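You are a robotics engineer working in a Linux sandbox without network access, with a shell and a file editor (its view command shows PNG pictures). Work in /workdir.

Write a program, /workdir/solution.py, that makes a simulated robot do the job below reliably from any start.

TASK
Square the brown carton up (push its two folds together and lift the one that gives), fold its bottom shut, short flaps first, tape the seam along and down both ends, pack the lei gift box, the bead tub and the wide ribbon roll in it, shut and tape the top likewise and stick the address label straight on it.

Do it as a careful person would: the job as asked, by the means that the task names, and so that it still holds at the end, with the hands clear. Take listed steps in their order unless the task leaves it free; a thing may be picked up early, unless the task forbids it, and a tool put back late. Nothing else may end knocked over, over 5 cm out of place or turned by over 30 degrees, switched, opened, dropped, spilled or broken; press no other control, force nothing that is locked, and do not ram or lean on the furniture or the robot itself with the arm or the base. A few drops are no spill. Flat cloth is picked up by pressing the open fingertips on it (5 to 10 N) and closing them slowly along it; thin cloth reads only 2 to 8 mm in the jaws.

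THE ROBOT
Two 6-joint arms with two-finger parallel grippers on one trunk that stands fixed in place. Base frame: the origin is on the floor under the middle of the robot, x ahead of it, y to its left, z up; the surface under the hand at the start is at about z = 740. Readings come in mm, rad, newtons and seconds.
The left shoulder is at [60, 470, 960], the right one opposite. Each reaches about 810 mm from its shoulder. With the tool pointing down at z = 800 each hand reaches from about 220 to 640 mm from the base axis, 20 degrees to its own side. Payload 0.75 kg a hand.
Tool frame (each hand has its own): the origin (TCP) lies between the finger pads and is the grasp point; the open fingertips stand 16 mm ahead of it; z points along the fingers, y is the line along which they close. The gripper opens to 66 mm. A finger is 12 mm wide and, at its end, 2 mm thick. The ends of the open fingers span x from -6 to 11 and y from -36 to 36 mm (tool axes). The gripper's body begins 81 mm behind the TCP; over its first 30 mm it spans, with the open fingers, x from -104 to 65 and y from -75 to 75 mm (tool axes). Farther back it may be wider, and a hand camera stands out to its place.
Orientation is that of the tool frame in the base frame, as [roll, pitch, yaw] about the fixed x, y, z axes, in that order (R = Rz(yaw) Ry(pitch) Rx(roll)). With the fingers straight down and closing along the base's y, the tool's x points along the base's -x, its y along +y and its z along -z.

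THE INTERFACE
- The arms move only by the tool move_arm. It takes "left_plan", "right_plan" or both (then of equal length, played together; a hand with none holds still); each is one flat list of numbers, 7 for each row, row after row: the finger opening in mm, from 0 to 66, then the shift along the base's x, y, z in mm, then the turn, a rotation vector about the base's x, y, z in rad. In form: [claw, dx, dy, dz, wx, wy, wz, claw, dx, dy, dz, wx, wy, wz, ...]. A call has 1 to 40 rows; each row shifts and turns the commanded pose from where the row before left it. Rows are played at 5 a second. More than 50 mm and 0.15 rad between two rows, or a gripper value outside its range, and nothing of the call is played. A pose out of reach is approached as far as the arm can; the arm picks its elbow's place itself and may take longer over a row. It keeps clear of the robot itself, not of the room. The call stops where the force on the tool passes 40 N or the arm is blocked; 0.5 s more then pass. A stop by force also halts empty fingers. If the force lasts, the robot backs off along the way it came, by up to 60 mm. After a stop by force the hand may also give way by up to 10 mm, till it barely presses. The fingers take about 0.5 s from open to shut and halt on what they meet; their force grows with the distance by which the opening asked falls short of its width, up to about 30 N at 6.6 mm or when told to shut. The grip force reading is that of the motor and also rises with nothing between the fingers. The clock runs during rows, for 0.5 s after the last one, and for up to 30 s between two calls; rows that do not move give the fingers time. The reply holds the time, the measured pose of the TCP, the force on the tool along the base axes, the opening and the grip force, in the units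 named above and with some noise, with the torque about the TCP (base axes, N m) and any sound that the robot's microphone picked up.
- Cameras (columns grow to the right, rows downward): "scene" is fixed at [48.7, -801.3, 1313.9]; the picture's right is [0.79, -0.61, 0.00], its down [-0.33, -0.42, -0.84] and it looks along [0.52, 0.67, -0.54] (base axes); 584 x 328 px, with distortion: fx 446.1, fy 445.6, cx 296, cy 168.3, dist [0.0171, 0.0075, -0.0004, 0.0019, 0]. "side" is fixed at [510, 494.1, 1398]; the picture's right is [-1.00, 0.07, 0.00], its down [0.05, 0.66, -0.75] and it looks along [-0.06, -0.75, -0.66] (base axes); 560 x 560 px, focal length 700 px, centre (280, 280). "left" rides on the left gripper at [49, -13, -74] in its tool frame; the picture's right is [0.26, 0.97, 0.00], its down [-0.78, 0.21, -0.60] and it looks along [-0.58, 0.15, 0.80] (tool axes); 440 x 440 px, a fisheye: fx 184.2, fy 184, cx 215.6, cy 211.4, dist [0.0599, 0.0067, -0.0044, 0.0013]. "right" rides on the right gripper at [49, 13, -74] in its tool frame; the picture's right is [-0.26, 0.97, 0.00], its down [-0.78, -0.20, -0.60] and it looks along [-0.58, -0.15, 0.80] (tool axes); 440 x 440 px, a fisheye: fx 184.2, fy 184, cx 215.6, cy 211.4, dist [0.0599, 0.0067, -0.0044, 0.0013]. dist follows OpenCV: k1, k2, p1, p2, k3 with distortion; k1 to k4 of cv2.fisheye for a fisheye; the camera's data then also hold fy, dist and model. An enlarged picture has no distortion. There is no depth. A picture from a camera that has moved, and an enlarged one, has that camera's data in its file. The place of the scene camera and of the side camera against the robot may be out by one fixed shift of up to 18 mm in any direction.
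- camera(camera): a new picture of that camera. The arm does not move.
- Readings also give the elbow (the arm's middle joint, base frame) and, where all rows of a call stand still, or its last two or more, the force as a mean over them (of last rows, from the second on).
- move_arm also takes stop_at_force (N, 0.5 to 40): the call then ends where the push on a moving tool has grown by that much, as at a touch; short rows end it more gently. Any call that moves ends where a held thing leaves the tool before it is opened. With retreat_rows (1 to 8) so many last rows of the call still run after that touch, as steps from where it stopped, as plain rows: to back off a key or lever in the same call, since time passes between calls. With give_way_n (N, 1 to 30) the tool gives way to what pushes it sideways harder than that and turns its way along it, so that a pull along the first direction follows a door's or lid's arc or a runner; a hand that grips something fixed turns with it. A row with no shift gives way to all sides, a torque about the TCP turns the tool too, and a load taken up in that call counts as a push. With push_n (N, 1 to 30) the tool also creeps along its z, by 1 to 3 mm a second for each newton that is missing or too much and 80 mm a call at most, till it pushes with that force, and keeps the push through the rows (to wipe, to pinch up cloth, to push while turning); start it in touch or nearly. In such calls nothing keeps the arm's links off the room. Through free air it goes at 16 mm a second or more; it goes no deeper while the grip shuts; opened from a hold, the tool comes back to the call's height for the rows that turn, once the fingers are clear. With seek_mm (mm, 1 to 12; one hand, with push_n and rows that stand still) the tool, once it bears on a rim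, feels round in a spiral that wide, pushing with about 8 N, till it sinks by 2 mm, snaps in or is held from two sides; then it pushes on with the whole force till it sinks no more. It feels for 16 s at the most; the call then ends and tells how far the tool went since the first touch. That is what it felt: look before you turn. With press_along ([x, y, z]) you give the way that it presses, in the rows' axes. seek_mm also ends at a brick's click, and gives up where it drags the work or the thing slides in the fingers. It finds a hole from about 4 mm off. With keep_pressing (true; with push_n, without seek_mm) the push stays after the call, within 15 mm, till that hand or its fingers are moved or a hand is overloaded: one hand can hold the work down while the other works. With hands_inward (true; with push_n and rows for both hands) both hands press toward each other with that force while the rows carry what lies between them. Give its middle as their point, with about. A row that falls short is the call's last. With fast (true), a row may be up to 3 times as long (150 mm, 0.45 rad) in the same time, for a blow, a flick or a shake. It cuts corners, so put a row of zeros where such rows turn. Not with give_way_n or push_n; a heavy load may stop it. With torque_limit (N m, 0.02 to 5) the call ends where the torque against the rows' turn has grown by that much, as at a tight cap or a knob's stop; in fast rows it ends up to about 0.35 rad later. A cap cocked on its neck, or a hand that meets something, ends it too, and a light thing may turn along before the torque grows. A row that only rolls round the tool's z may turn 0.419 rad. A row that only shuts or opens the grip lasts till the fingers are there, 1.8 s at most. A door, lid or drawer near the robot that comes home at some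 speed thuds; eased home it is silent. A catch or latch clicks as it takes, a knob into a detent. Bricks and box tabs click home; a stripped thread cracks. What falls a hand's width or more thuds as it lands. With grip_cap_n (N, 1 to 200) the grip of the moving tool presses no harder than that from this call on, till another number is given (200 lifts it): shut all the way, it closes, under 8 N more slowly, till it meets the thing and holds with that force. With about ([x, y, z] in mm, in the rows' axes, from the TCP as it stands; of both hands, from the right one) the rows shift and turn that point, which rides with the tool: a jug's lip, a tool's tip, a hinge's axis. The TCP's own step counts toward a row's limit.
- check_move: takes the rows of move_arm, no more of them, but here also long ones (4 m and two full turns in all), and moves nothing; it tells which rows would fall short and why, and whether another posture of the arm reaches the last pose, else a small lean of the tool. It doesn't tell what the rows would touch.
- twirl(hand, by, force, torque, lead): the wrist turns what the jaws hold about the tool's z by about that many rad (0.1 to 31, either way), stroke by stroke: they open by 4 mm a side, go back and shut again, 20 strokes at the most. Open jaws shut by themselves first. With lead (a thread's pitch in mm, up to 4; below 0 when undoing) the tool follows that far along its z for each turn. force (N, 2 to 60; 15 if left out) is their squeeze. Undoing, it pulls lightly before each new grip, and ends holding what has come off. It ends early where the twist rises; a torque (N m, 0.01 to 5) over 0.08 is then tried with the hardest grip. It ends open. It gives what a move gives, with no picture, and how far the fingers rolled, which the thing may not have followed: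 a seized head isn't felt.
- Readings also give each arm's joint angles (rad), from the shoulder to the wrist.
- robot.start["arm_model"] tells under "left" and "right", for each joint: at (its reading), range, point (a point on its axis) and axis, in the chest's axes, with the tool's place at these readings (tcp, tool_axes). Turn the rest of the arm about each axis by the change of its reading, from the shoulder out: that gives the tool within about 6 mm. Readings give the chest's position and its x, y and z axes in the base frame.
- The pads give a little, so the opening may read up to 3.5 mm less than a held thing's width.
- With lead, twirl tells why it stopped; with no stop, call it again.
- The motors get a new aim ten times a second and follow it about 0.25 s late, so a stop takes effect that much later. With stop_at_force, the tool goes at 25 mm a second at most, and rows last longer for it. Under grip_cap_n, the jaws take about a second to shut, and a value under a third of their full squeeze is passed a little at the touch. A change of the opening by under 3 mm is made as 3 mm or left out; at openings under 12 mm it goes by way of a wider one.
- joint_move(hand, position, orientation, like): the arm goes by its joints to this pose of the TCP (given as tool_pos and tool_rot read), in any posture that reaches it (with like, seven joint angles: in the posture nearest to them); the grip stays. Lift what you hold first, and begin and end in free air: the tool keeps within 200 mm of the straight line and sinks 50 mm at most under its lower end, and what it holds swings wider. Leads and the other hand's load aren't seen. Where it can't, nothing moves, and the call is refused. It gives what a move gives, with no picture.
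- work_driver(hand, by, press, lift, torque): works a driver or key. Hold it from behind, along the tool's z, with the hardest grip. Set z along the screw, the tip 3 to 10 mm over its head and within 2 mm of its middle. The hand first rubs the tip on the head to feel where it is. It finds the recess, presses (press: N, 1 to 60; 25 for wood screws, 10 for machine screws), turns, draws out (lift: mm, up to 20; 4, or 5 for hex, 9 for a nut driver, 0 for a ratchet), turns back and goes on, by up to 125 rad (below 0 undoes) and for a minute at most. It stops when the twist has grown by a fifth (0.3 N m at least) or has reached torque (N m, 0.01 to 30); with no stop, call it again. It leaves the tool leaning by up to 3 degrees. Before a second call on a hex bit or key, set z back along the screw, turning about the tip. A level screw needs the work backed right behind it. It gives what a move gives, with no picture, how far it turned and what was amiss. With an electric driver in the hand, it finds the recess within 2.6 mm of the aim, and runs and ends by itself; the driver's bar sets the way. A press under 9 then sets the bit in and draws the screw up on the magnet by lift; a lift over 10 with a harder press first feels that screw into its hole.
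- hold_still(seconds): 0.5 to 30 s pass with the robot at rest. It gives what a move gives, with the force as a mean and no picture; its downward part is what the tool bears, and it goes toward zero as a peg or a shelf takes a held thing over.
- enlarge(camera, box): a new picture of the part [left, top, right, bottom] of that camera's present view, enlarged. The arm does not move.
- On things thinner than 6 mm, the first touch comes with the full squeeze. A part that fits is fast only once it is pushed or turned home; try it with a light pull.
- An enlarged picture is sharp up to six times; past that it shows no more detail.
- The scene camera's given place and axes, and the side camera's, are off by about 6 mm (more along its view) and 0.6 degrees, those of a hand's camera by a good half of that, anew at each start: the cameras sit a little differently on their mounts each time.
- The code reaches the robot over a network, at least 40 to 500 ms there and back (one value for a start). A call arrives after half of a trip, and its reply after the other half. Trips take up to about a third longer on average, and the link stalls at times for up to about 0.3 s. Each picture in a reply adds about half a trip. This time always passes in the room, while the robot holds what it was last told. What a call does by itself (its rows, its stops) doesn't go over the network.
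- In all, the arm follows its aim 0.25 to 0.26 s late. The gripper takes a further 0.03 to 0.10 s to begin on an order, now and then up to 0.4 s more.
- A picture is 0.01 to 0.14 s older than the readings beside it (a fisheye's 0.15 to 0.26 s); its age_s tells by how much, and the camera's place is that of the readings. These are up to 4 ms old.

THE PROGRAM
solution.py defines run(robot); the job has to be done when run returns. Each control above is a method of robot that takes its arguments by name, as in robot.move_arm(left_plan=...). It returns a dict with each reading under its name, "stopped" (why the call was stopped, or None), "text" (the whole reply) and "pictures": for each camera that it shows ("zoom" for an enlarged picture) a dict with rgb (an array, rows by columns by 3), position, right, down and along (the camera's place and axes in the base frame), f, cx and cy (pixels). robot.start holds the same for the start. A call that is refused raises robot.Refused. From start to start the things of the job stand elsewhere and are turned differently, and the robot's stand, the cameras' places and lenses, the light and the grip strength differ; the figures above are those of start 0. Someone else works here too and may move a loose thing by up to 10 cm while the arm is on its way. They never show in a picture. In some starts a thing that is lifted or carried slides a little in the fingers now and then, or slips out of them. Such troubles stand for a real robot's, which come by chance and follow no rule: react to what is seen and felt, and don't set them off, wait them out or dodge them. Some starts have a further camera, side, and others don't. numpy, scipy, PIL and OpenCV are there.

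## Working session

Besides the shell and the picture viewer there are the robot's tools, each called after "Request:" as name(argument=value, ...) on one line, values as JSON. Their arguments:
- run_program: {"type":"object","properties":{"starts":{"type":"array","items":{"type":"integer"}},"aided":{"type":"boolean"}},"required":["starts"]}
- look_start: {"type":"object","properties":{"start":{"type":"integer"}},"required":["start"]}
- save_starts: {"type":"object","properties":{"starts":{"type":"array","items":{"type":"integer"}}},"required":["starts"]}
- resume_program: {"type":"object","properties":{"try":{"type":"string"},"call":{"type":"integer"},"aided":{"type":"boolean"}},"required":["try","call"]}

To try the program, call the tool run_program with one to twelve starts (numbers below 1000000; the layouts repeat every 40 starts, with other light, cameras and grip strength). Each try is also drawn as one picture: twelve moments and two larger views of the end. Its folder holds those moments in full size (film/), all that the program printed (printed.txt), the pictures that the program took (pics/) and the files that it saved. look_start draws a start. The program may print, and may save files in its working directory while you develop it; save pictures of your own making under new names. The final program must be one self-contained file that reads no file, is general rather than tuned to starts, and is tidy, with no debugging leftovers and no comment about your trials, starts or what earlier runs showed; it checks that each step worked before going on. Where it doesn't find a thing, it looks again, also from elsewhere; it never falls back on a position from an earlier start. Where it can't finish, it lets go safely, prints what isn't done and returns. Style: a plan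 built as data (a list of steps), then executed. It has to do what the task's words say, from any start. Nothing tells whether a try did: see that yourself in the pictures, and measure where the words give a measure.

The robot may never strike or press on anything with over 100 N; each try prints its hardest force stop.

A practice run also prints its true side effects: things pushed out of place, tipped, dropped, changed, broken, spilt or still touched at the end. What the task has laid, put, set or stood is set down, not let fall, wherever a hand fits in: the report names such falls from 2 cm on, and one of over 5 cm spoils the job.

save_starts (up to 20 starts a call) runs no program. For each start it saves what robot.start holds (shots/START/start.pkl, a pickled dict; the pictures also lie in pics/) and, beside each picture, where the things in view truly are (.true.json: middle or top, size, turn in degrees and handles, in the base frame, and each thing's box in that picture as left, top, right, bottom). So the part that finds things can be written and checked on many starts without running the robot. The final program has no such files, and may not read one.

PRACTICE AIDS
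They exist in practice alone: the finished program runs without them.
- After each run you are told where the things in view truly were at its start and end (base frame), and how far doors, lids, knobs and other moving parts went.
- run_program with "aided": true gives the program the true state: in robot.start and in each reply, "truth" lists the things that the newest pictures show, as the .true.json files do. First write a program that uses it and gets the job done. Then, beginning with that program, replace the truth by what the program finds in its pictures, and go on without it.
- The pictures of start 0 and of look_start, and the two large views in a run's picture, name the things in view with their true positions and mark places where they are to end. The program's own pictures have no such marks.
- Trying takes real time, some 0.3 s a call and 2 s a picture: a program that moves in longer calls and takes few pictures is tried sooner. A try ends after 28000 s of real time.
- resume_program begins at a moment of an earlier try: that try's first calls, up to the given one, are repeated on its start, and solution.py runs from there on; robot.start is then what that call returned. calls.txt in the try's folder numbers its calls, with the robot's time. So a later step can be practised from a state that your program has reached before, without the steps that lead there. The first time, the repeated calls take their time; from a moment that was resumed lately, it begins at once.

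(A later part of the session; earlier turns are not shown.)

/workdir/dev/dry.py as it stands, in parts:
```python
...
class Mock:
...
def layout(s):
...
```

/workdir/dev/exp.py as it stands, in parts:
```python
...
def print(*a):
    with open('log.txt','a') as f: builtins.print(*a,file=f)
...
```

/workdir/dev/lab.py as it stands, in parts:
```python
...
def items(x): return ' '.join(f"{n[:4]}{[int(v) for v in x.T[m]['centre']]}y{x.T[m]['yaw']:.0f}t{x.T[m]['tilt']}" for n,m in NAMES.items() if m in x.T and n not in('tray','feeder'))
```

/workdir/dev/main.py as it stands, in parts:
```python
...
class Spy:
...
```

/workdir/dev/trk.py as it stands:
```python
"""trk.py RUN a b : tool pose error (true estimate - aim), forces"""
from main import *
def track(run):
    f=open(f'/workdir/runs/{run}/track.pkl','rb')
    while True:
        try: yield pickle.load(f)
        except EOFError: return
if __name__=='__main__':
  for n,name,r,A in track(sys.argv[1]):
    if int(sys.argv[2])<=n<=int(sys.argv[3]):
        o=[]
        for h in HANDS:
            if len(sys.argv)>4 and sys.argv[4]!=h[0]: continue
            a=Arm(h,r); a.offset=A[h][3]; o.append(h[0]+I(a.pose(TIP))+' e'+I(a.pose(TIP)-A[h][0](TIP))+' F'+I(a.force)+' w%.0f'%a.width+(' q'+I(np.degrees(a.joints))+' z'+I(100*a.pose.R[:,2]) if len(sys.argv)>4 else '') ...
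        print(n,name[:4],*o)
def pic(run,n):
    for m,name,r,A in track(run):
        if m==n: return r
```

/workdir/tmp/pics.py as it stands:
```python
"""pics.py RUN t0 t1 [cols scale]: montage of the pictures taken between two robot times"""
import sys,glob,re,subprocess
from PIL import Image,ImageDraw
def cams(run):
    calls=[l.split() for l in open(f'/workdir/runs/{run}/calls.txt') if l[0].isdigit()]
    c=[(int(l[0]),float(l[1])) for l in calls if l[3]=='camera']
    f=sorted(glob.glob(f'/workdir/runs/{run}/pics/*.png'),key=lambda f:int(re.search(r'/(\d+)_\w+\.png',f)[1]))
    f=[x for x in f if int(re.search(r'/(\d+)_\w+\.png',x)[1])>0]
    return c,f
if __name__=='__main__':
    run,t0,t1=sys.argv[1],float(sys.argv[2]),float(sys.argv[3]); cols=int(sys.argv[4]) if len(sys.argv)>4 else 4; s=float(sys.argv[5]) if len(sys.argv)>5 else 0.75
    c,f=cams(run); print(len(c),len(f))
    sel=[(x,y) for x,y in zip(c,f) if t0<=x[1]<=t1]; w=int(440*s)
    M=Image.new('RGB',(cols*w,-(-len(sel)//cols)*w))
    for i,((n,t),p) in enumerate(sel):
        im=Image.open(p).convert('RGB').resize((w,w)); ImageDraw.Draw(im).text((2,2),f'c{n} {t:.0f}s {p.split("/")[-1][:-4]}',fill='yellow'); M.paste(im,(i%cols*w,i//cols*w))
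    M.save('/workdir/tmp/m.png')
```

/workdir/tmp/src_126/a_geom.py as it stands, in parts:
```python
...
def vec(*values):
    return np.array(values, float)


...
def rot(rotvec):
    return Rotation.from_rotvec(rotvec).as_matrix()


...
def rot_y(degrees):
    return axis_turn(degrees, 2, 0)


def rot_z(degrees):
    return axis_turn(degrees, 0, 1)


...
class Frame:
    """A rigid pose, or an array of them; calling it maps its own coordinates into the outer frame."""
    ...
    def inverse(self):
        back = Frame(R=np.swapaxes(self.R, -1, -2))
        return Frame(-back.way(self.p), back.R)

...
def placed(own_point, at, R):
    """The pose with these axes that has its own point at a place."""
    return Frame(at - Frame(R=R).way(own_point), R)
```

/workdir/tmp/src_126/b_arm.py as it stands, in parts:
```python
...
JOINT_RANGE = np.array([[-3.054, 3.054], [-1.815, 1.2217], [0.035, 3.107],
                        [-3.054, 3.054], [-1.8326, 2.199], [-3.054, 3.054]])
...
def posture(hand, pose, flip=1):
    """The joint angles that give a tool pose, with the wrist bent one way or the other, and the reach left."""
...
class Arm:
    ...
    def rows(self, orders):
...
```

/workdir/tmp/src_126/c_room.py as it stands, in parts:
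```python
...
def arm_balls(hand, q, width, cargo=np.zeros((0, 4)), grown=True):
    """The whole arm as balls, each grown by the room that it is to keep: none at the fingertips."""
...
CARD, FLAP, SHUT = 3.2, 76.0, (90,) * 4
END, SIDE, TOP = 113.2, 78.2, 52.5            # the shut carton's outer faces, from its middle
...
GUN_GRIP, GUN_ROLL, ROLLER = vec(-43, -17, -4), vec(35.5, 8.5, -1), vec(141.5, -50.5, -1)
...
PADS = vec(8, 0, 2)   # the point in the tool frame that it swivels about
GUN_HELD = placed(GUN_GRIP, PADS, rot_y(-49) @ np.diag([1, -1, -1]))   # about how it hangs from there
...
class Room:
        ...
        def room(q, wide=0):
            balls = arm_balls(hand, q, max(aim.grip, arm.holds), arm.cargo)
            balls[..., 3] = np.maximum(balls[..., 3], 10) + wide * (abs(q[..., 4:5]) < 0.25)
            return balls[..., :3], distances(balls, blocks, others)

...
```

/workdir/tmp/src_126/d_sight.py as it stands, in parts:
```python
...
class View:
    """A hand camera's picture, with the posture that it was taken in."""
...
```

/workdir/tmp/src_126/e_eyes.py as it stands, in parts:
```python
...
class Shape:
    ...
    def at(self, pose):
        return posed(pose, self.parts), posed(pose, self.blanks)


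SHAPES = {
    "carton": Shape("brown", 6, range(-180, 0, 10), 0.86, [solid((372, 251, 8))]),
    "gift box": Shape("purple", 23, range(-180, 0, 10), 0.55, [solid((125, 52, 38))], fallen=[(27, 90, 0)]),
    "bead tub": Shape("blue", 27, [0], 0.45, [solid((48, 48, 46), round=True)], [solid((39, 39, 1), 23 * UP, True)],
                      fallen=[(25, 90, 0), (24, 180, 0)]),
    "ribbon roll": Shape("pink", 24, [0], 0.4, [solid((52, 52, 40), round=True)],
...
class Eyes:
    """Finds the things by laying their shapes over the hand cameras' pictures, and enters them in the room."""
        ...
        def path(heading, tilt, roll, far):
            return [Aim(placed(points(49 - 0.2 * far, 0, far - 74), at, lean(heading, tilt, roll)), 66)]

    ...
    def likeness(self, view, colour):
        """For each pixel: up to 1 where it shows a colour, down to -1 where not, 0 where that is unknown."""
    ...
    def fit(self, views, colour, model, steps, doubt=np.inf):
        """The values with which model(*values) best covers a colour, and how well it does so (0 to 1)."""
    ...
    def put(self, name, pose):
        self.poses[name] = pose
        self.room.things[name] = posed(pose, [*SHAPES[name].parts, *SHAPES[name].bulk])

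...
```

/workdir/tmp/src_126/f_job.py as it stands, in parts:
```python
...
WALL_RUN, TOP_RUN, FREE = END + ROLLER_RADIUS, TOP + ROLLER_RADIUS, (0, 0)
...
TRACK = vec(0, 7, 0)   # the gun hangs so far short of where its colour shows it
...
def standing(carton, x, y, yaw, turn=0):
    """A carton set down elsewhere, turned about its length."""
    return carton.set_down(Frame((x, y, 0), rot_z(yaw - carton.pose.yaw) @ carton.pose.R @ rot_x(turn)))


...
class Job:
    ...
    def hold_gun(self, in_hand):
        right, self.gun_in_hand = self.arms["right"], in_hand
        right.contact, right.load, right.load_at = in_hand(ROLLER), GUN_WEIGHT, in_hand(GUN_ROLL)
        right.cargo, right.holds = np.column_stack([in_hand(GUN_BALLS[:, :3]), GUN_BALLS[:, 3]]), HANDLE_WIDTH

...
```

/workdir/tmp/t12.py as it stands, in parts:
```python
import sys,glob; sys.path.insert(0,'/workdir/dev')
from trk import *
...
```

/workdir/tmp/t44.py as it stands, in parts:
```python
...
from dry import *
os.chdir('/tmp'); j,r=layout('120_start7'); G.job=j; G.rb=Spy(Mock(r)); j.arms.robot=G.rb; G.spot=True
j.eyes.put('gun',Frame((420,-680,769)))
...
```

```bash
cd /workdir; cat > tmp/t50.py <<'EOF'
"""gun-in-hand fits from the saved right-hand pictures of unaided runs"""
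import sys,json,glob,re,pickle; sys.path[:0]=['/workdir/src','/workdir/tmp']
from g_plan import *
from pics import cams
from PIL import Image
from multiprocessing import Pool
R=np.column_stack([[-0.26,0.97,0.0],[-0.78,-0.20,-0.60],[-0.58,-0.15,0.80]]); MOUNT=Frame((49,13,-74),Rotation.from_matrix(R).as_matrix())
def load(f):
    d=json.load(open(f[:-3]+'json')); v=View.__new__(View); v.rgb=np.array(Image.open(f).convert('RGB')); v.hand='right'
    v.focal,v.centre=vec(d['f'],d['fy']),vec(d['cx'],d['cy']); v.lens=np.r_[d['dist'][::-1],1]; v.pose=MOUNT
    cam=Frame(d['position'],Rotation.from_matrix(np.column_stack([d[k] for k in('right','down','along')])).as_matrix())
    return v,cam@MOUNT.inverse()
def work(run):
    c,f=cams(run); e=Eyes(None,None); out=[]
    first=[load(x)[0].rgb for x in f[:16] if 'right' in x]
    px=np.concatenate([a[60:200,120:320].reshape(-1,3) for a in first]).astype(float); g=px[(px.sum(1)>np.percentile(px.sum(1),50))&(px.max(1)<250)]
    e.white['right']=np.median(g,0); old=None
    for (n,t),p in zip(c,f):
        if 'right' not in p or t<500: continue
        v,tool=load(p); like=e.likeness(v,'red')
        if (like[250:400,180:330]>0).mean()<0.08 and old is None: continue
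        if (like>0).mean()<0.02: old=None; continue
        start=old or GUN_HELD
        pose=lambda *x: start@placed(GUN_GRIP,GUN_GRIP+x[:3],rot(np.radians(x[3:])))
        x,q=e.fit([v],'red',lambda *x: SHAPES['gun'].at(pose(*x)),np.full(6,0.4),3)
        if q>0.6: old=pose(*x); out.append((n,t,tool,old,q))
        else: old=None
    return run,out
if __name__=='__main__':
    runs=[d.split('/')[-1] for d in sorted(glob.glob(f'/workdir/runs/{sys.argv[1]}_start*'))]
    with Pool(2) as P: pickle.dump(dict(P.map(work,runs,1)),open(f'/workdir/tmp/guns{sys.argv[1]}.pkl','wb'))
EOF
time timeout 560 python3 tmp/t50.py 126; python3 - <<'EOF'
import sys,pickle; sys.path[:0]=['/workdir/src']
from g_plan import *
D=pickle.load(open('/workdir/tmp/guns126.pkl','rb'))
print({k[9:]:len(v) for k,v in D.items()})
EOF
```

```text
{'101': 39, '102': 45, '88': 41, '90': 0, '92': 39, '93': 46, '94': 40, '95': 173, '96': 70, '97': 36, '98': 42, '99': 83}
real	1m32.108s
user	1m59.691s
sys	0m1.724s
```

```bash
cd /workdir; (timeout 500 python3 tmp/t50.py 125 >/dev/null 2>&1 &) ; cat > tmp/t51.py <<'EOF'
import sys,pickle; sys.path[:0]=['/workdir/src']
from g_plan import *
I=lambda v:'('+','.join('%d'%round(x) for x in np.ravel(v))+')'
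def tapings(tag):
    D=pickle.load(open(f'/workdir/tmp/guns{tag}.pkl','rb')); out=[]
    for run,L in D.items():
        cur=None
        for n,t,tool,g,q in L:
            down=tool.R[2,2]<-0.95 and tool.p[1]<-380
            if down and tool.p[2]<1010 and tool.p[2]>900: cur=[]; out.append((run,cur))
            if cur is not None and (not cur or t-cur[-1][1]<40): cur.append((n,t,tool,g,q))
    return [(r,c) for r,c in out if len(c)>1]
def own(c):
    """roller shift against the first picture, in the hanging gun's axes (x along, y across, z lateral); grip shift"""
    h=c[0][3]
    return [(h.inverse()(g(ROLLER))-ROLLER, g.inverse()(PADS)) for _,_,_,g,_ in c]
if __name__=='__main__':
  for run,c in tapings(sys.argv[1]):
    if len(sys.argv)>2 and run[9:] not in sys.argv[2:]: continue
    o=own(c); h=c[0][3]
    print(run[9:],'%.0f'%c[0][1],'pads',I(o[0][1]),'roller',I(h(ROLLER)),'n',len(c)-1,' '.join(I(a[1:]) for a,b in o[1:]),'pads',I(o[-1][1]))
EOF
python3 tmp/t51.py 126 | cut -c1-330
```

```text
101 719 pads (-44,-16,-4) roller (126,33,146) n 18 (1,-1) (3,1) (6,3) (6,3) (6,3) (5,4) (0,3) (0,4) (-1,4) (-2,5) (-2,3) (-2,3) (-1,5) (0,3) (0,3) (-5,5) (-5,4) (-5,4) pads (-47,-17,0)
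101 1511 pads (-45,-16,-1) roller (120,32,152) n 19 (0,0) (2,0) (6,2) (9,2) (11,1) (11,0) (6,4) (2,-3) (-1,-1) (-1,0) (0,-1) (0,-1) (0,-1) (0,0) (0,0) (-5,-3) (-6,0) (-6,-1) (-6,-1) pads (-46,-16,-1)
102 748 pads (-52,-15,-12) roller (151,32,134) n 23 (-2,-2) (1,-2) (7,3) (8,13) (10,18) (18,30) (23,39) (21,39) (4,4) (4,4) (-3,-1) (-4,0) (-4,0) (-4,0) (-4,0) (-4,0) (-3,0) (-3,0) (-8,-1) (-9,-1) (-16,2) (-16,2) (-17,4) pads (-48,-14,-18)
102 1686 pads (-50,-14,-9) roller (144,35,138) n 20 (-2,0) (-1,2) (7,1) (9,1) (9,1) (5,-2) (5,-4) (-1,-3) (-1,-4) (-1,-4) (-1,-3) (-1,-3) (-1,-3) (-1,-3) (-1,-3) (-1,-2) (-5,-4) (-8,-1) (-8,-1) (-8,-1) pads (-43,-15,-14)
88 727 pads (-45,-18,0) roller (126,30,147) n 19 (0,-1) (2,0) (9,0) (11,2) (11,2) (12,-1) (0,-2) (-1,-2) (-1,-1) (-3,-1) (-3,0) (-1,0) (0,0) (-1,0) (-1,0) (-13,0) (-14,0) (-14,0) (-14,0) pads (-45,-19,0)
88 1631 pads (-44,-18,-3) roller (130,29,144) n 20 (-1,0) (1,2) (10,3) (16,2) (16,2) (6,-3) (6,-3) (-5,3) (-6,4) (-6,4) (-6,4) (-3,5) (-2,6) (-2,7) (-2,7) (-25,26) (-37,34) (-46,38) (-41,36) (-46,51) pads (-40,-13,0)
92 849 pads (-43,-17,-2) roller (124,32,145) n 19 (-1,-1) (1,-1) (2,0) (2,0) (2,1) (2,1) (-1,-1) (-1,-1) (-1,-1) (-2,-1) (-1,-1) (-1,-1) (2,-1) (2,-1) (0,0) (0,0) (-3,-1) (-3,-1) (-3,-1) pads (-44,-17,-1)
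92 1772 pads (-43,-17,-3) roller (128,33,143) n 18 (-1,0) (1,2) (3,3) (6,5) (6,5) (5,5) (-2,2) (-3,1) (-3,2) (-2,2) (-2,2) (-2,2) (0,-2) (0,2) (-2,2) (-4,0) (-4,0) (-5,2) pads (-46,-17,0)
93 722 pads (-47,-16,-5) roller (138,31,140) n 27 (-2,-9) (-2,-9) (0,-5) (3,-6) (3,-6) (2,-6) (2,-6) (-3,-7) (-4,-6) (-7,-6) (-10,-6) (-11,-6) (-11,-5) (-11,-6) (-11,-5) (-11,-5) (-4,-7) (-4,-7) (-3,-6) (-4,-4) (-3,-5) (-3,-5) (-3,-5) (-9,-2) (-9,-2) (-9,-2) (-9,-2) pads (-46,-15,-5)
93 1746 pads (-45,-15,-5) roller (134,35,140) n 17 (3,-1) (4,-2) (6,0) (6,0) (6,0) (6,0) (0,-1) (0,-1) (0,-1) (0,-1) (0,-1) (0,-1) (0,-1) (0,-1) (-5,-1) (-5,-1) (-5,-1) pads (-48,-16,-3)
94 722 pads (-47,-22,-5) roller (135,28,142) n 19 (1,2) (4,3) (5,6) (9,6) (9,6) (5,4) (5,5) (0,-2) (0,-1) (-1,1) (-1,1) (-1,1) (0,2) (1,3) (-1,3) (-8,9) (-9,10) (-9,10) (-9,10) pads (-45,-22,-4)
94 1615 pads (-45,-21,-5) roller (131,27,142) n 19 (-1,1) (3,2) (5,4) (7,5) (5,0) (5,0) (3,-1) (-1,-2) (-1,-1) (-1,0) (-1,-1) (-1,-1) (0,-1) (-1,0) (-1,1) (-1,1) (-4,-1) (-9,6) (-9,6) pads (-46,-22,-3)
95 702 pads (-50,-16,-6) roller (154,18,130) n 37 (-5,3) (-3,4) (-3,4) (-3,5) (-3,5) (-3,5) (-3,5) (-4,5) (-6,7) (-25,13) (-32,12) (-31,13) (-33,13) (-34,18) (-33,20) (-34,33) (-34,12) (-34,11) (-34,11) (-35,10) (-36,10) (-36,10) (-34,10) (-34,14) (-34,15) (-34,19) (-34,19) (-34,19) (-34,19) (-34,19) (-32,18) (-27,15) (-31,17) (
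95 1767 pads (-48,-15,-5) roller (142,31,138) n 24 (0,1) (15,4) (16,7) (17,7) (17,7) (15,7) (15,7) (15,6) (-1,-1) (-10,4) (-11,6) (-13,9) (-16,14) (-17,9) (-18,13) (-18,13) (-18,13) (-18,13) (-16,17) (-17,19) (-17,25) (-16,27) (-14,43) (-14,54) pads (-51,-15,3)
95 1979 pads (-50,-16,-4) roller (143,31,138) n 29 (0,-2) (14,3) (17,6) (17,7) (14,7) (13,5) (0,4) (-10,12) (-19,7) (-22,8) (-22,8) (-22,8) (-22,8) (-22,10) (-23,12) (-23,11) (-23,11) (-25,14) (-22,19) (-21,15) (-21,15) (-21,15) (-21,18) (-21,18) (-20,19) (-20,20) (-16,23) (-16,23) (-16,23) pads (-55,-17,2)
95 2231 pads (-43,-14,-4) roller (132,34,139) n 25 (0,1) (10,10) (11,13) (19,18) (22,12) (20,15) (22,10) (21,18) (21,17) (21,17) (21,17) (19,17) (17,17) (-2,16) (-4,14) (-4,14) (-3,16) (-5,19) (-6,23) (-6,27) (-4,26) (-5,30) (-6,41) (-4,57) (-3,67) pads (-42,-15,2)
95 2439 pads (-45,-14,-2) roller (133,33,141) n 24 (-2,0) (5,7) (15,8) (17,15) (19,12) (19,13) (21,14) (20,16) (20,19) (20,20) (17,21) (14,16) (14,14) (-3,10) (-2,9) (-2,9) (-2,9) (-5,16) (-6,19) (-6,25) (-6,28) (-6,30) (-7,38) (-5,60) pads (-44,-14,2)
95 2648 pads (-55,-18,-2) roller (152,16,138) n 28 (-4,6) (-5,7) (-1,7) (-2,10) (-2,9) (-4,9) (-7,11) (-20,12) (-31,20) (-33,19) (-38,11) (-38,11) (-38,11) (-37,11) (-37,13) (-38,13) (-38,13) (-38,13) (-39,18) (-38,20) (-38,20) (-38,20) (-35,20) (-37,19) (-40,20) (-41,18) (-47,25) (-14,33) pads (-49,-13,-10)
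96 766 pads (-45,-16,-7) roller (139,31,135) n 4 (0,-2) (2,3) (15,17) (27,47) pads (-44,-18,-6)
96 884 pads (-45,-16,-8) roller (139,32,135) n 4 (0,0) (5,1) (24,30) (32,51) pads (-45,-18,-7)
96 998 pads (-46,-17,-7) roller (141,32,135) n 8 (-2,-9) (-2,-9) (3,-7) (17,3) (21,11) (32,17) (37,31) (44,51) pads (-44,-17,-8)
96 1128 pads (-45,-17,-4) roller (135,32,139) n 26 (0,0) (4,1) (13,10) (15,15) (23,20) (29,30) (33,38) (8,9) (9,8) (9,8) (-2,4) (-3,3) (-2,3) (-2,3) (-3,4) (-1,6) (-2,5) (-2,5) (-2,5) (-10,11) (-22,27) (-36,40) (-46,52) (-48,59) (-47,68) (-47,68) pads (-41,-14,-7)
96 2133 pads (-45,-16,-8) roller (140,32,135) n 23 (1,-1) (1,1) (4,5) (19,9) (24,7) (24,7) (25,5) (26,6) (22,6) (18,2) (18,2) (-1,2) (-3,3) (-3,3) (-4,4) (-4,4) (-2,8) (-4,7) (-3,6) (-27,32) (-31,45) (-39,67) (-45,83) pads (-48,-14,-7)
97 771 pads (-42,-15,-5) roller (129,34,141) n 17 (-2,0) (1,1) (3,-1) (3,-1) (3,-1) (2,0) (-3,-1) (-5,0) (-5,0) (-5,-1) (-3,0) (-3,0) (-4,1) (-3,2) (-6,0) (-6,0) (-5,0) pads (-42,-15,-5)
97 1624 pads (-38,-14,-5) roller (121,35,142) n 17 (0,0) (5,-2) (7,0) (7,0) (7,1) (7,1) (0,0) (-1,-1) (-1,0) (-1,0) (-1,0) (-1,0) (-1,0) (-1,0) (-5,-1) (-6,-1) (-6,0) pads (-39,-15,-4)
98 706 pads (-48,-17,-15) roller (146,32,132) n 19 (1,-1) (3,0) (7,2) (9,5) (9,5) (4,3) (4,3) (-4,2) (-4,2) (-4,2) (-4,3) (-4,3) (-4,3) (-2,3) (-2,2) (0,2) (-8,7) (-10,10) (-9,9) pads (-46,-17,-16)
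98 1567 pads (-50,-18,-14) roller (147,30,134) n 21 (-1,2) (2,3) (9,8) (13,8) (16,11) (11,8) (11,7) (8,4) (8,4) (-4,2) (-6,4) (-6,4) (-6,4) (-6,4) (-2,4) (-2,4) (-2,4) (-2,5) (-20,29) (-27,43) (-31,48) pads (-48,-16,-14)
99 785 pads (-45,-18,-10) roller (139,29,135) n 16 (-2,1) (3,2) (10,6) (24,16) (24,26) (24,26) (24,27) (24,28) (24,29) (24,29) (23,30) (22,30) (3,37) (-6,44) (-9,48) (-13,54) pads (-43,-18,-11)
99 1036 pads (-47,-19,-8) roller (141,30,136) n 6 (-1,-1) (3,0) (11,8) (24,26) (28,40) (29,49) pads (-44,-18,-10)
99 1158 pads (-51,-19,-5) roller (146,32,136) n 5 (1,-2) (6,0) (18,11) (27,28) (30,39) pads (-42,-15,-14)
99 1275 pads (-48,-18,-4) roller (133,31,145) n 17 (-1,0) (4,1) (10,0) (10,0) (10,-1) (10,-1) (-3,-1) (-3,-1) (-3,-1) (-3,-1) (-3,-1) (-2,-2) (-1,-1) (-1,-1) (-5,-2) (-5,-2) (-6,-1) pads (-48,-18,-5)
99 2167 pads (-47,-18,-8) roller (142,31,136) n 13 (0,1) (2,1) (13,3) (19,7) (23,10) (26,15) (25,20) (24,21) (23,22) (1,27) (-3,32) (-10,39) (-17,50) pads (-43,-18,-9)
99 2325 pads (-49,-19,-4) roller (143,35,135) n 20 (4,-3) (11,-1) (13,2) (18,0) (17,0) (11,-1) (11,-1) (1,-5) (1,-6) (1,-6) (1,-6) (3,-4) (4,-4) (4,-4) (4,-4) (-2,-3) (-16,16) (-29,31) (-35,33) (-18,100) pads (-39,-15,-10)
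```

```bash
cd /workdir; cat > tmp/t52.py <<'EOF'
import sys; sys.path[:0]=['/workdir/tmp']
from t51 import *
for tag in ('125','126'):
  for run,c in tapings(tag):
    o=own(c); h=c[0][3]; rows=[]
    for (n,t,tool,g,q),(a,b) in list(zip(c,o))[1:]:
        G=tool@h; sl=np.degrees(np.arccos(-G.R[2,0]))*np.sign(G.R[2,1])*1
        rows.append((sl,(tool@g)(ROLLER)[2]-740,a[1],a[2]))
    r=np.array(rows)
    st=r[r[:,0]<-40]; top=r[abs(r[:,0])<27]; en=r[r[:,0]>55]
    f=lambda x,s:'   -   ' if not len(x) else '%3d,%3d'%(s*max(s*x[:,2]),x[:,3].max())
    print(run[9:].rjust(3),'%4.0f'%c[0][1],'z%3d'%o[0][1][2],'n%2d'%len(r),'| start sl%3d'%(st[1:,0].mean() if len(st)>1 else 0),f(st,1),'| top',f(top,-1),'| end sl%3d'%(en[-2:,0].mean() if len(en) else 0),f(en,-1))
EOF
python3 tmp/t52.py
```

```text
100  856 z -5 n19 | start sl-53  16,  4 | top  -2, -3 | end sl 79 -20,  0
100 1820 z -6 n21 | start sl-54  20,  2 | top  -3,  0 | end sl 75 -15,  0
 79  760 z -9 n18 | start sl-56   5,  0 | top  -5, -2 | end sl 74  -9,  2
 79 1597 z -8 n23 | start sl-56   7,  3 | top  -4, -1 | end sl 66 -38, 54
 80  713 z -4 n10 | start sl-59  13, -9 | top    -    | end sl  0    -   
 80  844 z -4 n19 | start sl-57  11,  0 | top   0, -2 | end sl 75  -7,  0
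 80 1831 z -5 n18 | start sl-58  13,  5 | top  -2,  0 | end sl 69 -10,  0
 81  661 z -2 n 7 | start sl-57  33, 23 | top    -    | end sl  0    -   
 81  772 z -2 n24 | start sl-54  23,  0 | top -17, -5 | end sl 78 -20,  2
 81 2150 z -1 n28 | start sl-53  22, -2 | top -19, -5 | end sl 76 -19, -4
 82  908 z -6 n18 | start sl-55   7,  5 | top  -2,  5 | end sl 77 -20,  8
 82 1947 z -4 n17 | start sl-56  14, -1 | top   1, -7 | end sl 68 -17, -5
 83  777 z -2 n 5 | start sl-57  35, 40 | top    -    | end sl  0    -   
 83  893 z -1 n21 | start sl-49  23,  6 | top  -3,  0 | end sl 76 -20,  4
 83 1858 z -4 n23 | start sl-54  22,  3 | top  -3,  0 | end sl 78 -59,121
 84  751 z -6 n18 | start sl-60   3,  1 | top  -2, -2 | end sl 73  -2,  0
 84 1602 z -8 n20 | start sl-59   3,  4 | top  -5,  5 | end sl 70 -12,  9
 85 1096 z -8 n18 | start sl-52   5,  2 | top  -1,  1 | end sl 80 -12,  6
 85 2296 z -7 n20 | start sl-51   9,  4 | top  -6, -1 | end sl 73  -9,  0
 86  840 z -4 n17 | start sl-55   2,  0 | top   0, -2 | end sl 76  -3,  0
 86 1779 z -7 n17 | start sl-54   5,  0 | top  -2,  1 | end sl 69  -8,  2
 87  739 z-12 n18 | start sl-52   2,  9 | top  -7, 11 | end sl 79  -8, 10
 89  754 z  0 n17 | start sl-55   7,  3 | top   0,  1 | end sl 71 -12,  3
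 89 1634 z -1 n17 | start sl-55   7,  2 | top   0,  0 | end sl 69  -9,  5
 91  837 z -3 n17 | start sl-54   7,  1 | top   0, -1 | end sl 78  -3,  0
 91 1662 z -4 n18 | start sl-54   2,  6 | top  -4,  3 | end sl 71  -6,  3
101  719 z -3 n18 | start sl-55   6,  3 | top  -1,  5 | end sl 75  -5,  4
101 1511 z  0 n19 | start sl-55  11,  2 | top   0,  0 | end sl 70  -6,  0
102  748 z-11 n23 | start sl-56  23, 39 | top  -4,  0 | end sl 77 -16,  3
102 1686 z -9 n20 | start sl-56   8,  2 | top  -1, -2 | end sl 71  -8, -1
 88  727 z  0 n19 | start sl-58  11,  2 | top  -3,  0 | end sl 76 -13,  0
 88 1631 z -3 n20 | start sl-58  16,  2 | top  -5,  5 | end sl 77 -45, 51
 92  849 z -2 n19 | start sl-55   2,  0 | top  -1,  0 | end sl 76  -2,  0
 92 1772 z -2 n18 | start sl-55   6,  4 | top  -3,  2 | end sl 71  -4,  2
 93  722 z -4 n27 | start sl-58   2, -5 | top -11, -4 | end sl 75  -8, -1
 93 1746 z -4 n17 | start sl-59   6,  0 | top   0,  0 | end sl 69  -4,  0
 94  722 z -4 n19 | start sl-52   8,  5 | top   0,  4 | end sl 80  -9,  9
 94 1615 z -4 n19 | start sl-51   7,  4 | top  -1,  0 | end sl 75  -9,  5
 95  702 z -6 n37 | start sl-50  -2,  5 | top -35, 33 | end sl 86 -41, 29
 95 1767 z -4 n24 | start sl-52  17,  7 | top -18, 54 | end sl  0    -   
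 95 1979 z -4 n29 | start sl-53  17,  7 | top -24, 20 | end sl 72 -16, 22
 95 2231 z -3 n25 | start sl-54  21, 18 | top  -6, 66 | end sl  0    -   
 95 2439 z -2 n24 | start sl-54  21, 21 | top  -6, 60 | end sl  0    -   
 95 2648 z -1 n28 | start sl-50  -1,  9 | top -38, 20 | end sl 84 -46, 32
 96  766 z -6 n 4 | start sl-60  27, 47 | top    -    | end sl  0    -   
 96  884 z -7 n 4 | start sl-60  31, 51 | top    -    | end sl  0    -   
 96  998 z -6 n 8 | start sl-59  43, 51 | top    -    | end sl  0    -   
 96 1128 z -4 n26 | start sl-57  33, 38 | top  -2,  5 | end sl 75 -47, 68
 96 2133 z -7 n23 | start sl-59  26,  8 | top  -4,  7 | end sl 80 -44, 82
 97  771 z -5 n17 | start sl-60   3,  0 | top  -5,  0 | end sl 72  -6,  2
 97 1624 z -4 n17 | start sl-60   6,  0 | top   0,  0 | end sl 67  -6,  0
 98  706 z-14 n19 | start sl-55   9,  5 | top  -3,  3 | end sl 77  -9, 10
 98 1567 z-14 n21 | start sl-54  15, 10 | top  -5,  4 | end sl 75 -31, 48
 99  785 z-10 n16 | start sl-56  24, 29 | top -13, 53 | end sl  0    -   
 99 1036 z -8 n 6 | start sl-57  29, 49 | top    -    | end sl  0    -   
 99 1158 z -5 n 5 | start sl-58  30, 38 | top    -    | end sl  0    -   
 99 1275 z -4 n17 | start sl-55  10,  0 | top  -2, -1 | end sl 78  -6,  0
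 99 2167 z -7 n13 | start sl-56  26, 21 | top -17, 49 | end sl  0    -   
 99 2325 z -4 n20 | start sl-57  17,  1 | top   1, -4 | end sl 77 -34, 99
```

```bash
cd /workdir; cat tmp/t12.py | head -50; cat > tmp/t53.py <<'EOF'
import sys; sys.path.insert(0,'/workdir/dev')
from dry import *
os.chdir('/tmp'); j,r=layout('120_start7'); G.job=j; G.rb=Spy(Mock(r)); j.arms.robot=G.rb; G.spot=True
j.eyes.put('gun',Frame((420,-680,769)))
c0=replace(j.carton,pose=Frame((400,-200,792),rot_z(-45)),angle=90,upper=SHUT,lower=SHUT)
for spot in [(355,-190,-47),(380,-160,-44),(380,-170,-50),(410,-160,-47),(365,-210,-57),(345,-180,-48),(390,-200,-56)]:
    c=j.room.carton=standing(c0,*spot); j.gun_hanging,j.felt,j.lead=GUN_HELD,TRACK,np.zeros(3); j.hold_gun(GUN_HELD); out=[]
    for z in (-40,-23,-8):
        row=[]
        for sl in (-58,-64,-70,-76,-82):
            upright = np.array([[0, -1, 0], [0, 0, 1], [-1, 0, 0]]) @ rot_y(np.degrees(np.arctan2(GUN_HELD.R[2, 0], GUN_HELD.R[0, 0])))
            p=c.pose@placed(GUN_HELD(ROLLER),vec(WALL_RUN,7,TOP+z),rot_y(-sl)@upright)
            q,spare=posture('right',p); b=arm_balls('right',q,22,j.arms['right'].cargo,grown=False)
            tab=(b[:,2]-b[:,3]-740); n=len(j.arms['right'].cargo)
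            row.append('%d:%3d,%2d,%2d,%2d,%2d'%(-sl,spare,np.degrees(JOINT_RANGE[1,1]-q[1]),tab[:-n-11].min(),tab[-n-11:-11].min(),np.degrees(min(abs(q[4]),(JOINT_RANGE[3:,1]-abs(q[3:])).min()))))
        print(spot,z,' | '.join(row))
EOF
timeout 200 python3 tmp/t53.py
```

```text
import sys,glob; sys.path.insert(0,'/workdir/dev')
from trk import *
def V(s): return np.array([float(x) for x in s.strip('()').split(',')])
def tapings(run):
    d=f'/workdir/runs/{run}'; TR={n:(r,A) for n,name,r,A in track(run)}; out=[]; box=None; cur=None
    for l in open(d+'/log.txt'):
        w=l.split()
        if len(w)<3 or not w[0].isdigit(): continue
        n=int(w[0])
        if w[1]=='spot' and w[2]=='bring': c=V(w[3]); box=Frame((*c[:2],0),rot_z(c[2]))
        if w[1]=='width': cur=None
        if w[1]=='held':
            held=V(w[2]); r,A=TR[n-1]; a=Arm('right',r); a.offset=A['right'][3]
            if cur is None: cur=dict(run=run,n=n,F=r['right_finger_force'],h0=held,S=[]); out.append(cur)
        if w[1]=='roll':
            T=pickle.load(open(f'{d}/f{n:04d}.pkl','rb'))['T'].get('red tape gun')
            P=box.inverse()@a.pose; cur['S'].append(dict(n=n,at=tuple(V(w[2])),h=P(cur['h0'])[1],r=P(held)[1],held=held,P=P,T=T,box=box,w=a.width,F=box.inverse().way(a.force)))
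    return out
if __name__=='__main__':
    ALL=[t for run in sys.argv[1:] for d in sorted(glob.glob(f'/workdir/runs/{run}_*')) for t in tapings(os.path.basename(d)) if t['S']]
    pickle.dump(ALL,open('/workdir/tmp/tapings.pkl','wb'))
    for t in sorted(ALL,key=lambda t:t['F']):
        last={s['at']:s for s in t['S']}
        print(t['run'][2:3],t['run'][9:],t['n'],'F%.0f'%t['F'],'n%d'%len(t['S']),' '.join('%d/%d'%(round(s['h']-s['r']),round(s['r'])) for k,s in last.items() if k in[(125,12),(125,44),(93,64),(30,64),(-20,64),(-103,64),(-133,40),(-125,40),(-125,4)]))
    print(ALL[0]['S'][0]['T'])
(355, -190, -47) -40 58: 87,21,102, 8,40 | 64: 74,15,74,-3,36 | 70: 62, 9,45,-16,32 | 76: 50, 3,17,-27,29 | 82: 39,-2,-10,-39,26
(355, -190, -47) -23 58: 87,23,119,25,39 | 64: 75,17,91,13,35 | 70: 63,11,62, 0,32 | 76: 53, 6,34,-10,28 | 82: 43, 0, 6,-22,25
(355, -190, -47) -8 58: 86,25,134,40,38 | 64: 75,19,106,28,34 | 70: 65,13,77,15,31 | 76: 55, 8,49, 4,28 | 82: 46, 2,21,-7,25
(380, -160, -44) -40 58: 50,14,102, 8,38 | 64: 37, 7,74,-3,34 | 70: 25, 0,45,-16,31 | 76: 14,-6,17,-27,27 | 82:  4,-15,-10,-39,24
(380, -160, -44) -23 58: 49,15,119,25,37 | 64: 38, 9,91,13,34 | 70: 27, 3,62, 0,30 | 76: 17,-3,34,-10,27 | 82:  8,-11, 6,-22,24
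(380, -160, -44) -8 58: 49,17,134,40,37 | 64: 38,11,106,28,33 | 70: 28, 4,77,15,30 | 76: 19,-1,49, 4,27 | 82: 11,-8,21,-7,24
(380, -170, -50) -40 58: 85,21,102, 8,43 | 64: 73,15,74,-3,39 | 70: 61, 9,45,-16,35 | 76: 49, 3,17,-27,32 | 82: 39,-2,-10,-39,29
(380, -170, -50) -23 58: 85,23,119,25,42 | 64: 74,17,91,13,38 | 70: 63,11,62, 0,35 | 76: 52, 5,34,-10,31 | 82: 43, 0, 6,-22,29
(380, -170, -50) -8 58: 84,24,134,40,41 | 64: 74,19,106,28,38 | 70: 64,13,77,15,34 | 76: 55, 7,49, 4,31 | 82: 46, 2,21,-7,28
(410, -160, -47) -40 58: 39,11,102, 8,39 | 64: 26, 4,74,-3,35 | 70: 15,-2,45,-16,31 | 76:  4,-12,17,-27,27 | 82: -5,-21,-9,-37,25
(410, -160, -47) -23 58: 38,13,119,25,38 | 64: 27, 6,91,13,34 | 70: 16, 0,62, 0,31 | 76:  6,-8,34,-10,28 | 82: -2,-20, 6,-21,25
(410, -160, -47) -8 58: 38,14,134,40,37 | 64: 27, 8,106,28,34 | 70: 17, 1,77,15,30 | 76:  8,-6,49, 4,28 | 82:  0,-16,21,-7,25
(365, -210, -57) -40 58:132,29,102, 8,44 | 64:119,23,74,-3,41 | 70:107,17,45,-16,37 | 76: 95,11,17,-27,33 | 82: 83, 5,-10,-39,30
(365, -210, -57) -23 58:132,31,119,25,44 | 64:120,25,91,13,40 | 70:109,19,62, 0,36 | 76: 98,13,34,-10,33 | 82: 88, 8, 6,-22,30
(365, -210, -57) -8 58:131,32,134,40,43 | 64:120,27,106,28,39 | 70:110,21,77,15,36 | 76:100,16,49, 4,32 | 82: 91,10,21,-7,29
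(345, -180, -48) -40 58:105,24,102, 8,42 | 64: 92,18,74,-3,38 | 70: 80,13,45,-16,34 | 76: 68, 7,17,-27,31 | 82: 57, 1,-10,-39,28
(345, -180, -48) -23 58:105,26,119,25,41 | 64: 93,21,91,13,37 | 70: 82,15,62, 0,34 | 76: 71, 9,34,-10,31 | 82: 61, 3, 6,-22,27
(345, -180, -48) -8 58:104,28,134,40,40 | 64: 93,22,106,28,37 | 70: 83,17,77,15,33 | 76: 73,11,49, 4,30 | 82: 64, 6,21,-7,27
(390, -200, -56) -40 58:105,24,102, 8,44 | 64: 93,19,74,-3,40 | 70: 81,13,45,-16,36 | 76: 69, 7,17,-27,33 | 82: 58, 1,-10,-39,30
(390, -200, -56) -23 58:105,26,119,25,43 | 64: 94,21,91,13,39 | 70: 83,15,62, 0,36 | 76: 72, 9,34,-10,33 | 82: 63, 4, 6,-22,29
(390, -200, -56) -8 58:104,28,134,40,43 | 64: 94,22,106,28,39 | 70: 84,17,77,15,35 | 76: 75,11,49, 4,32 | 82: 66, 6,21,-7,29
```

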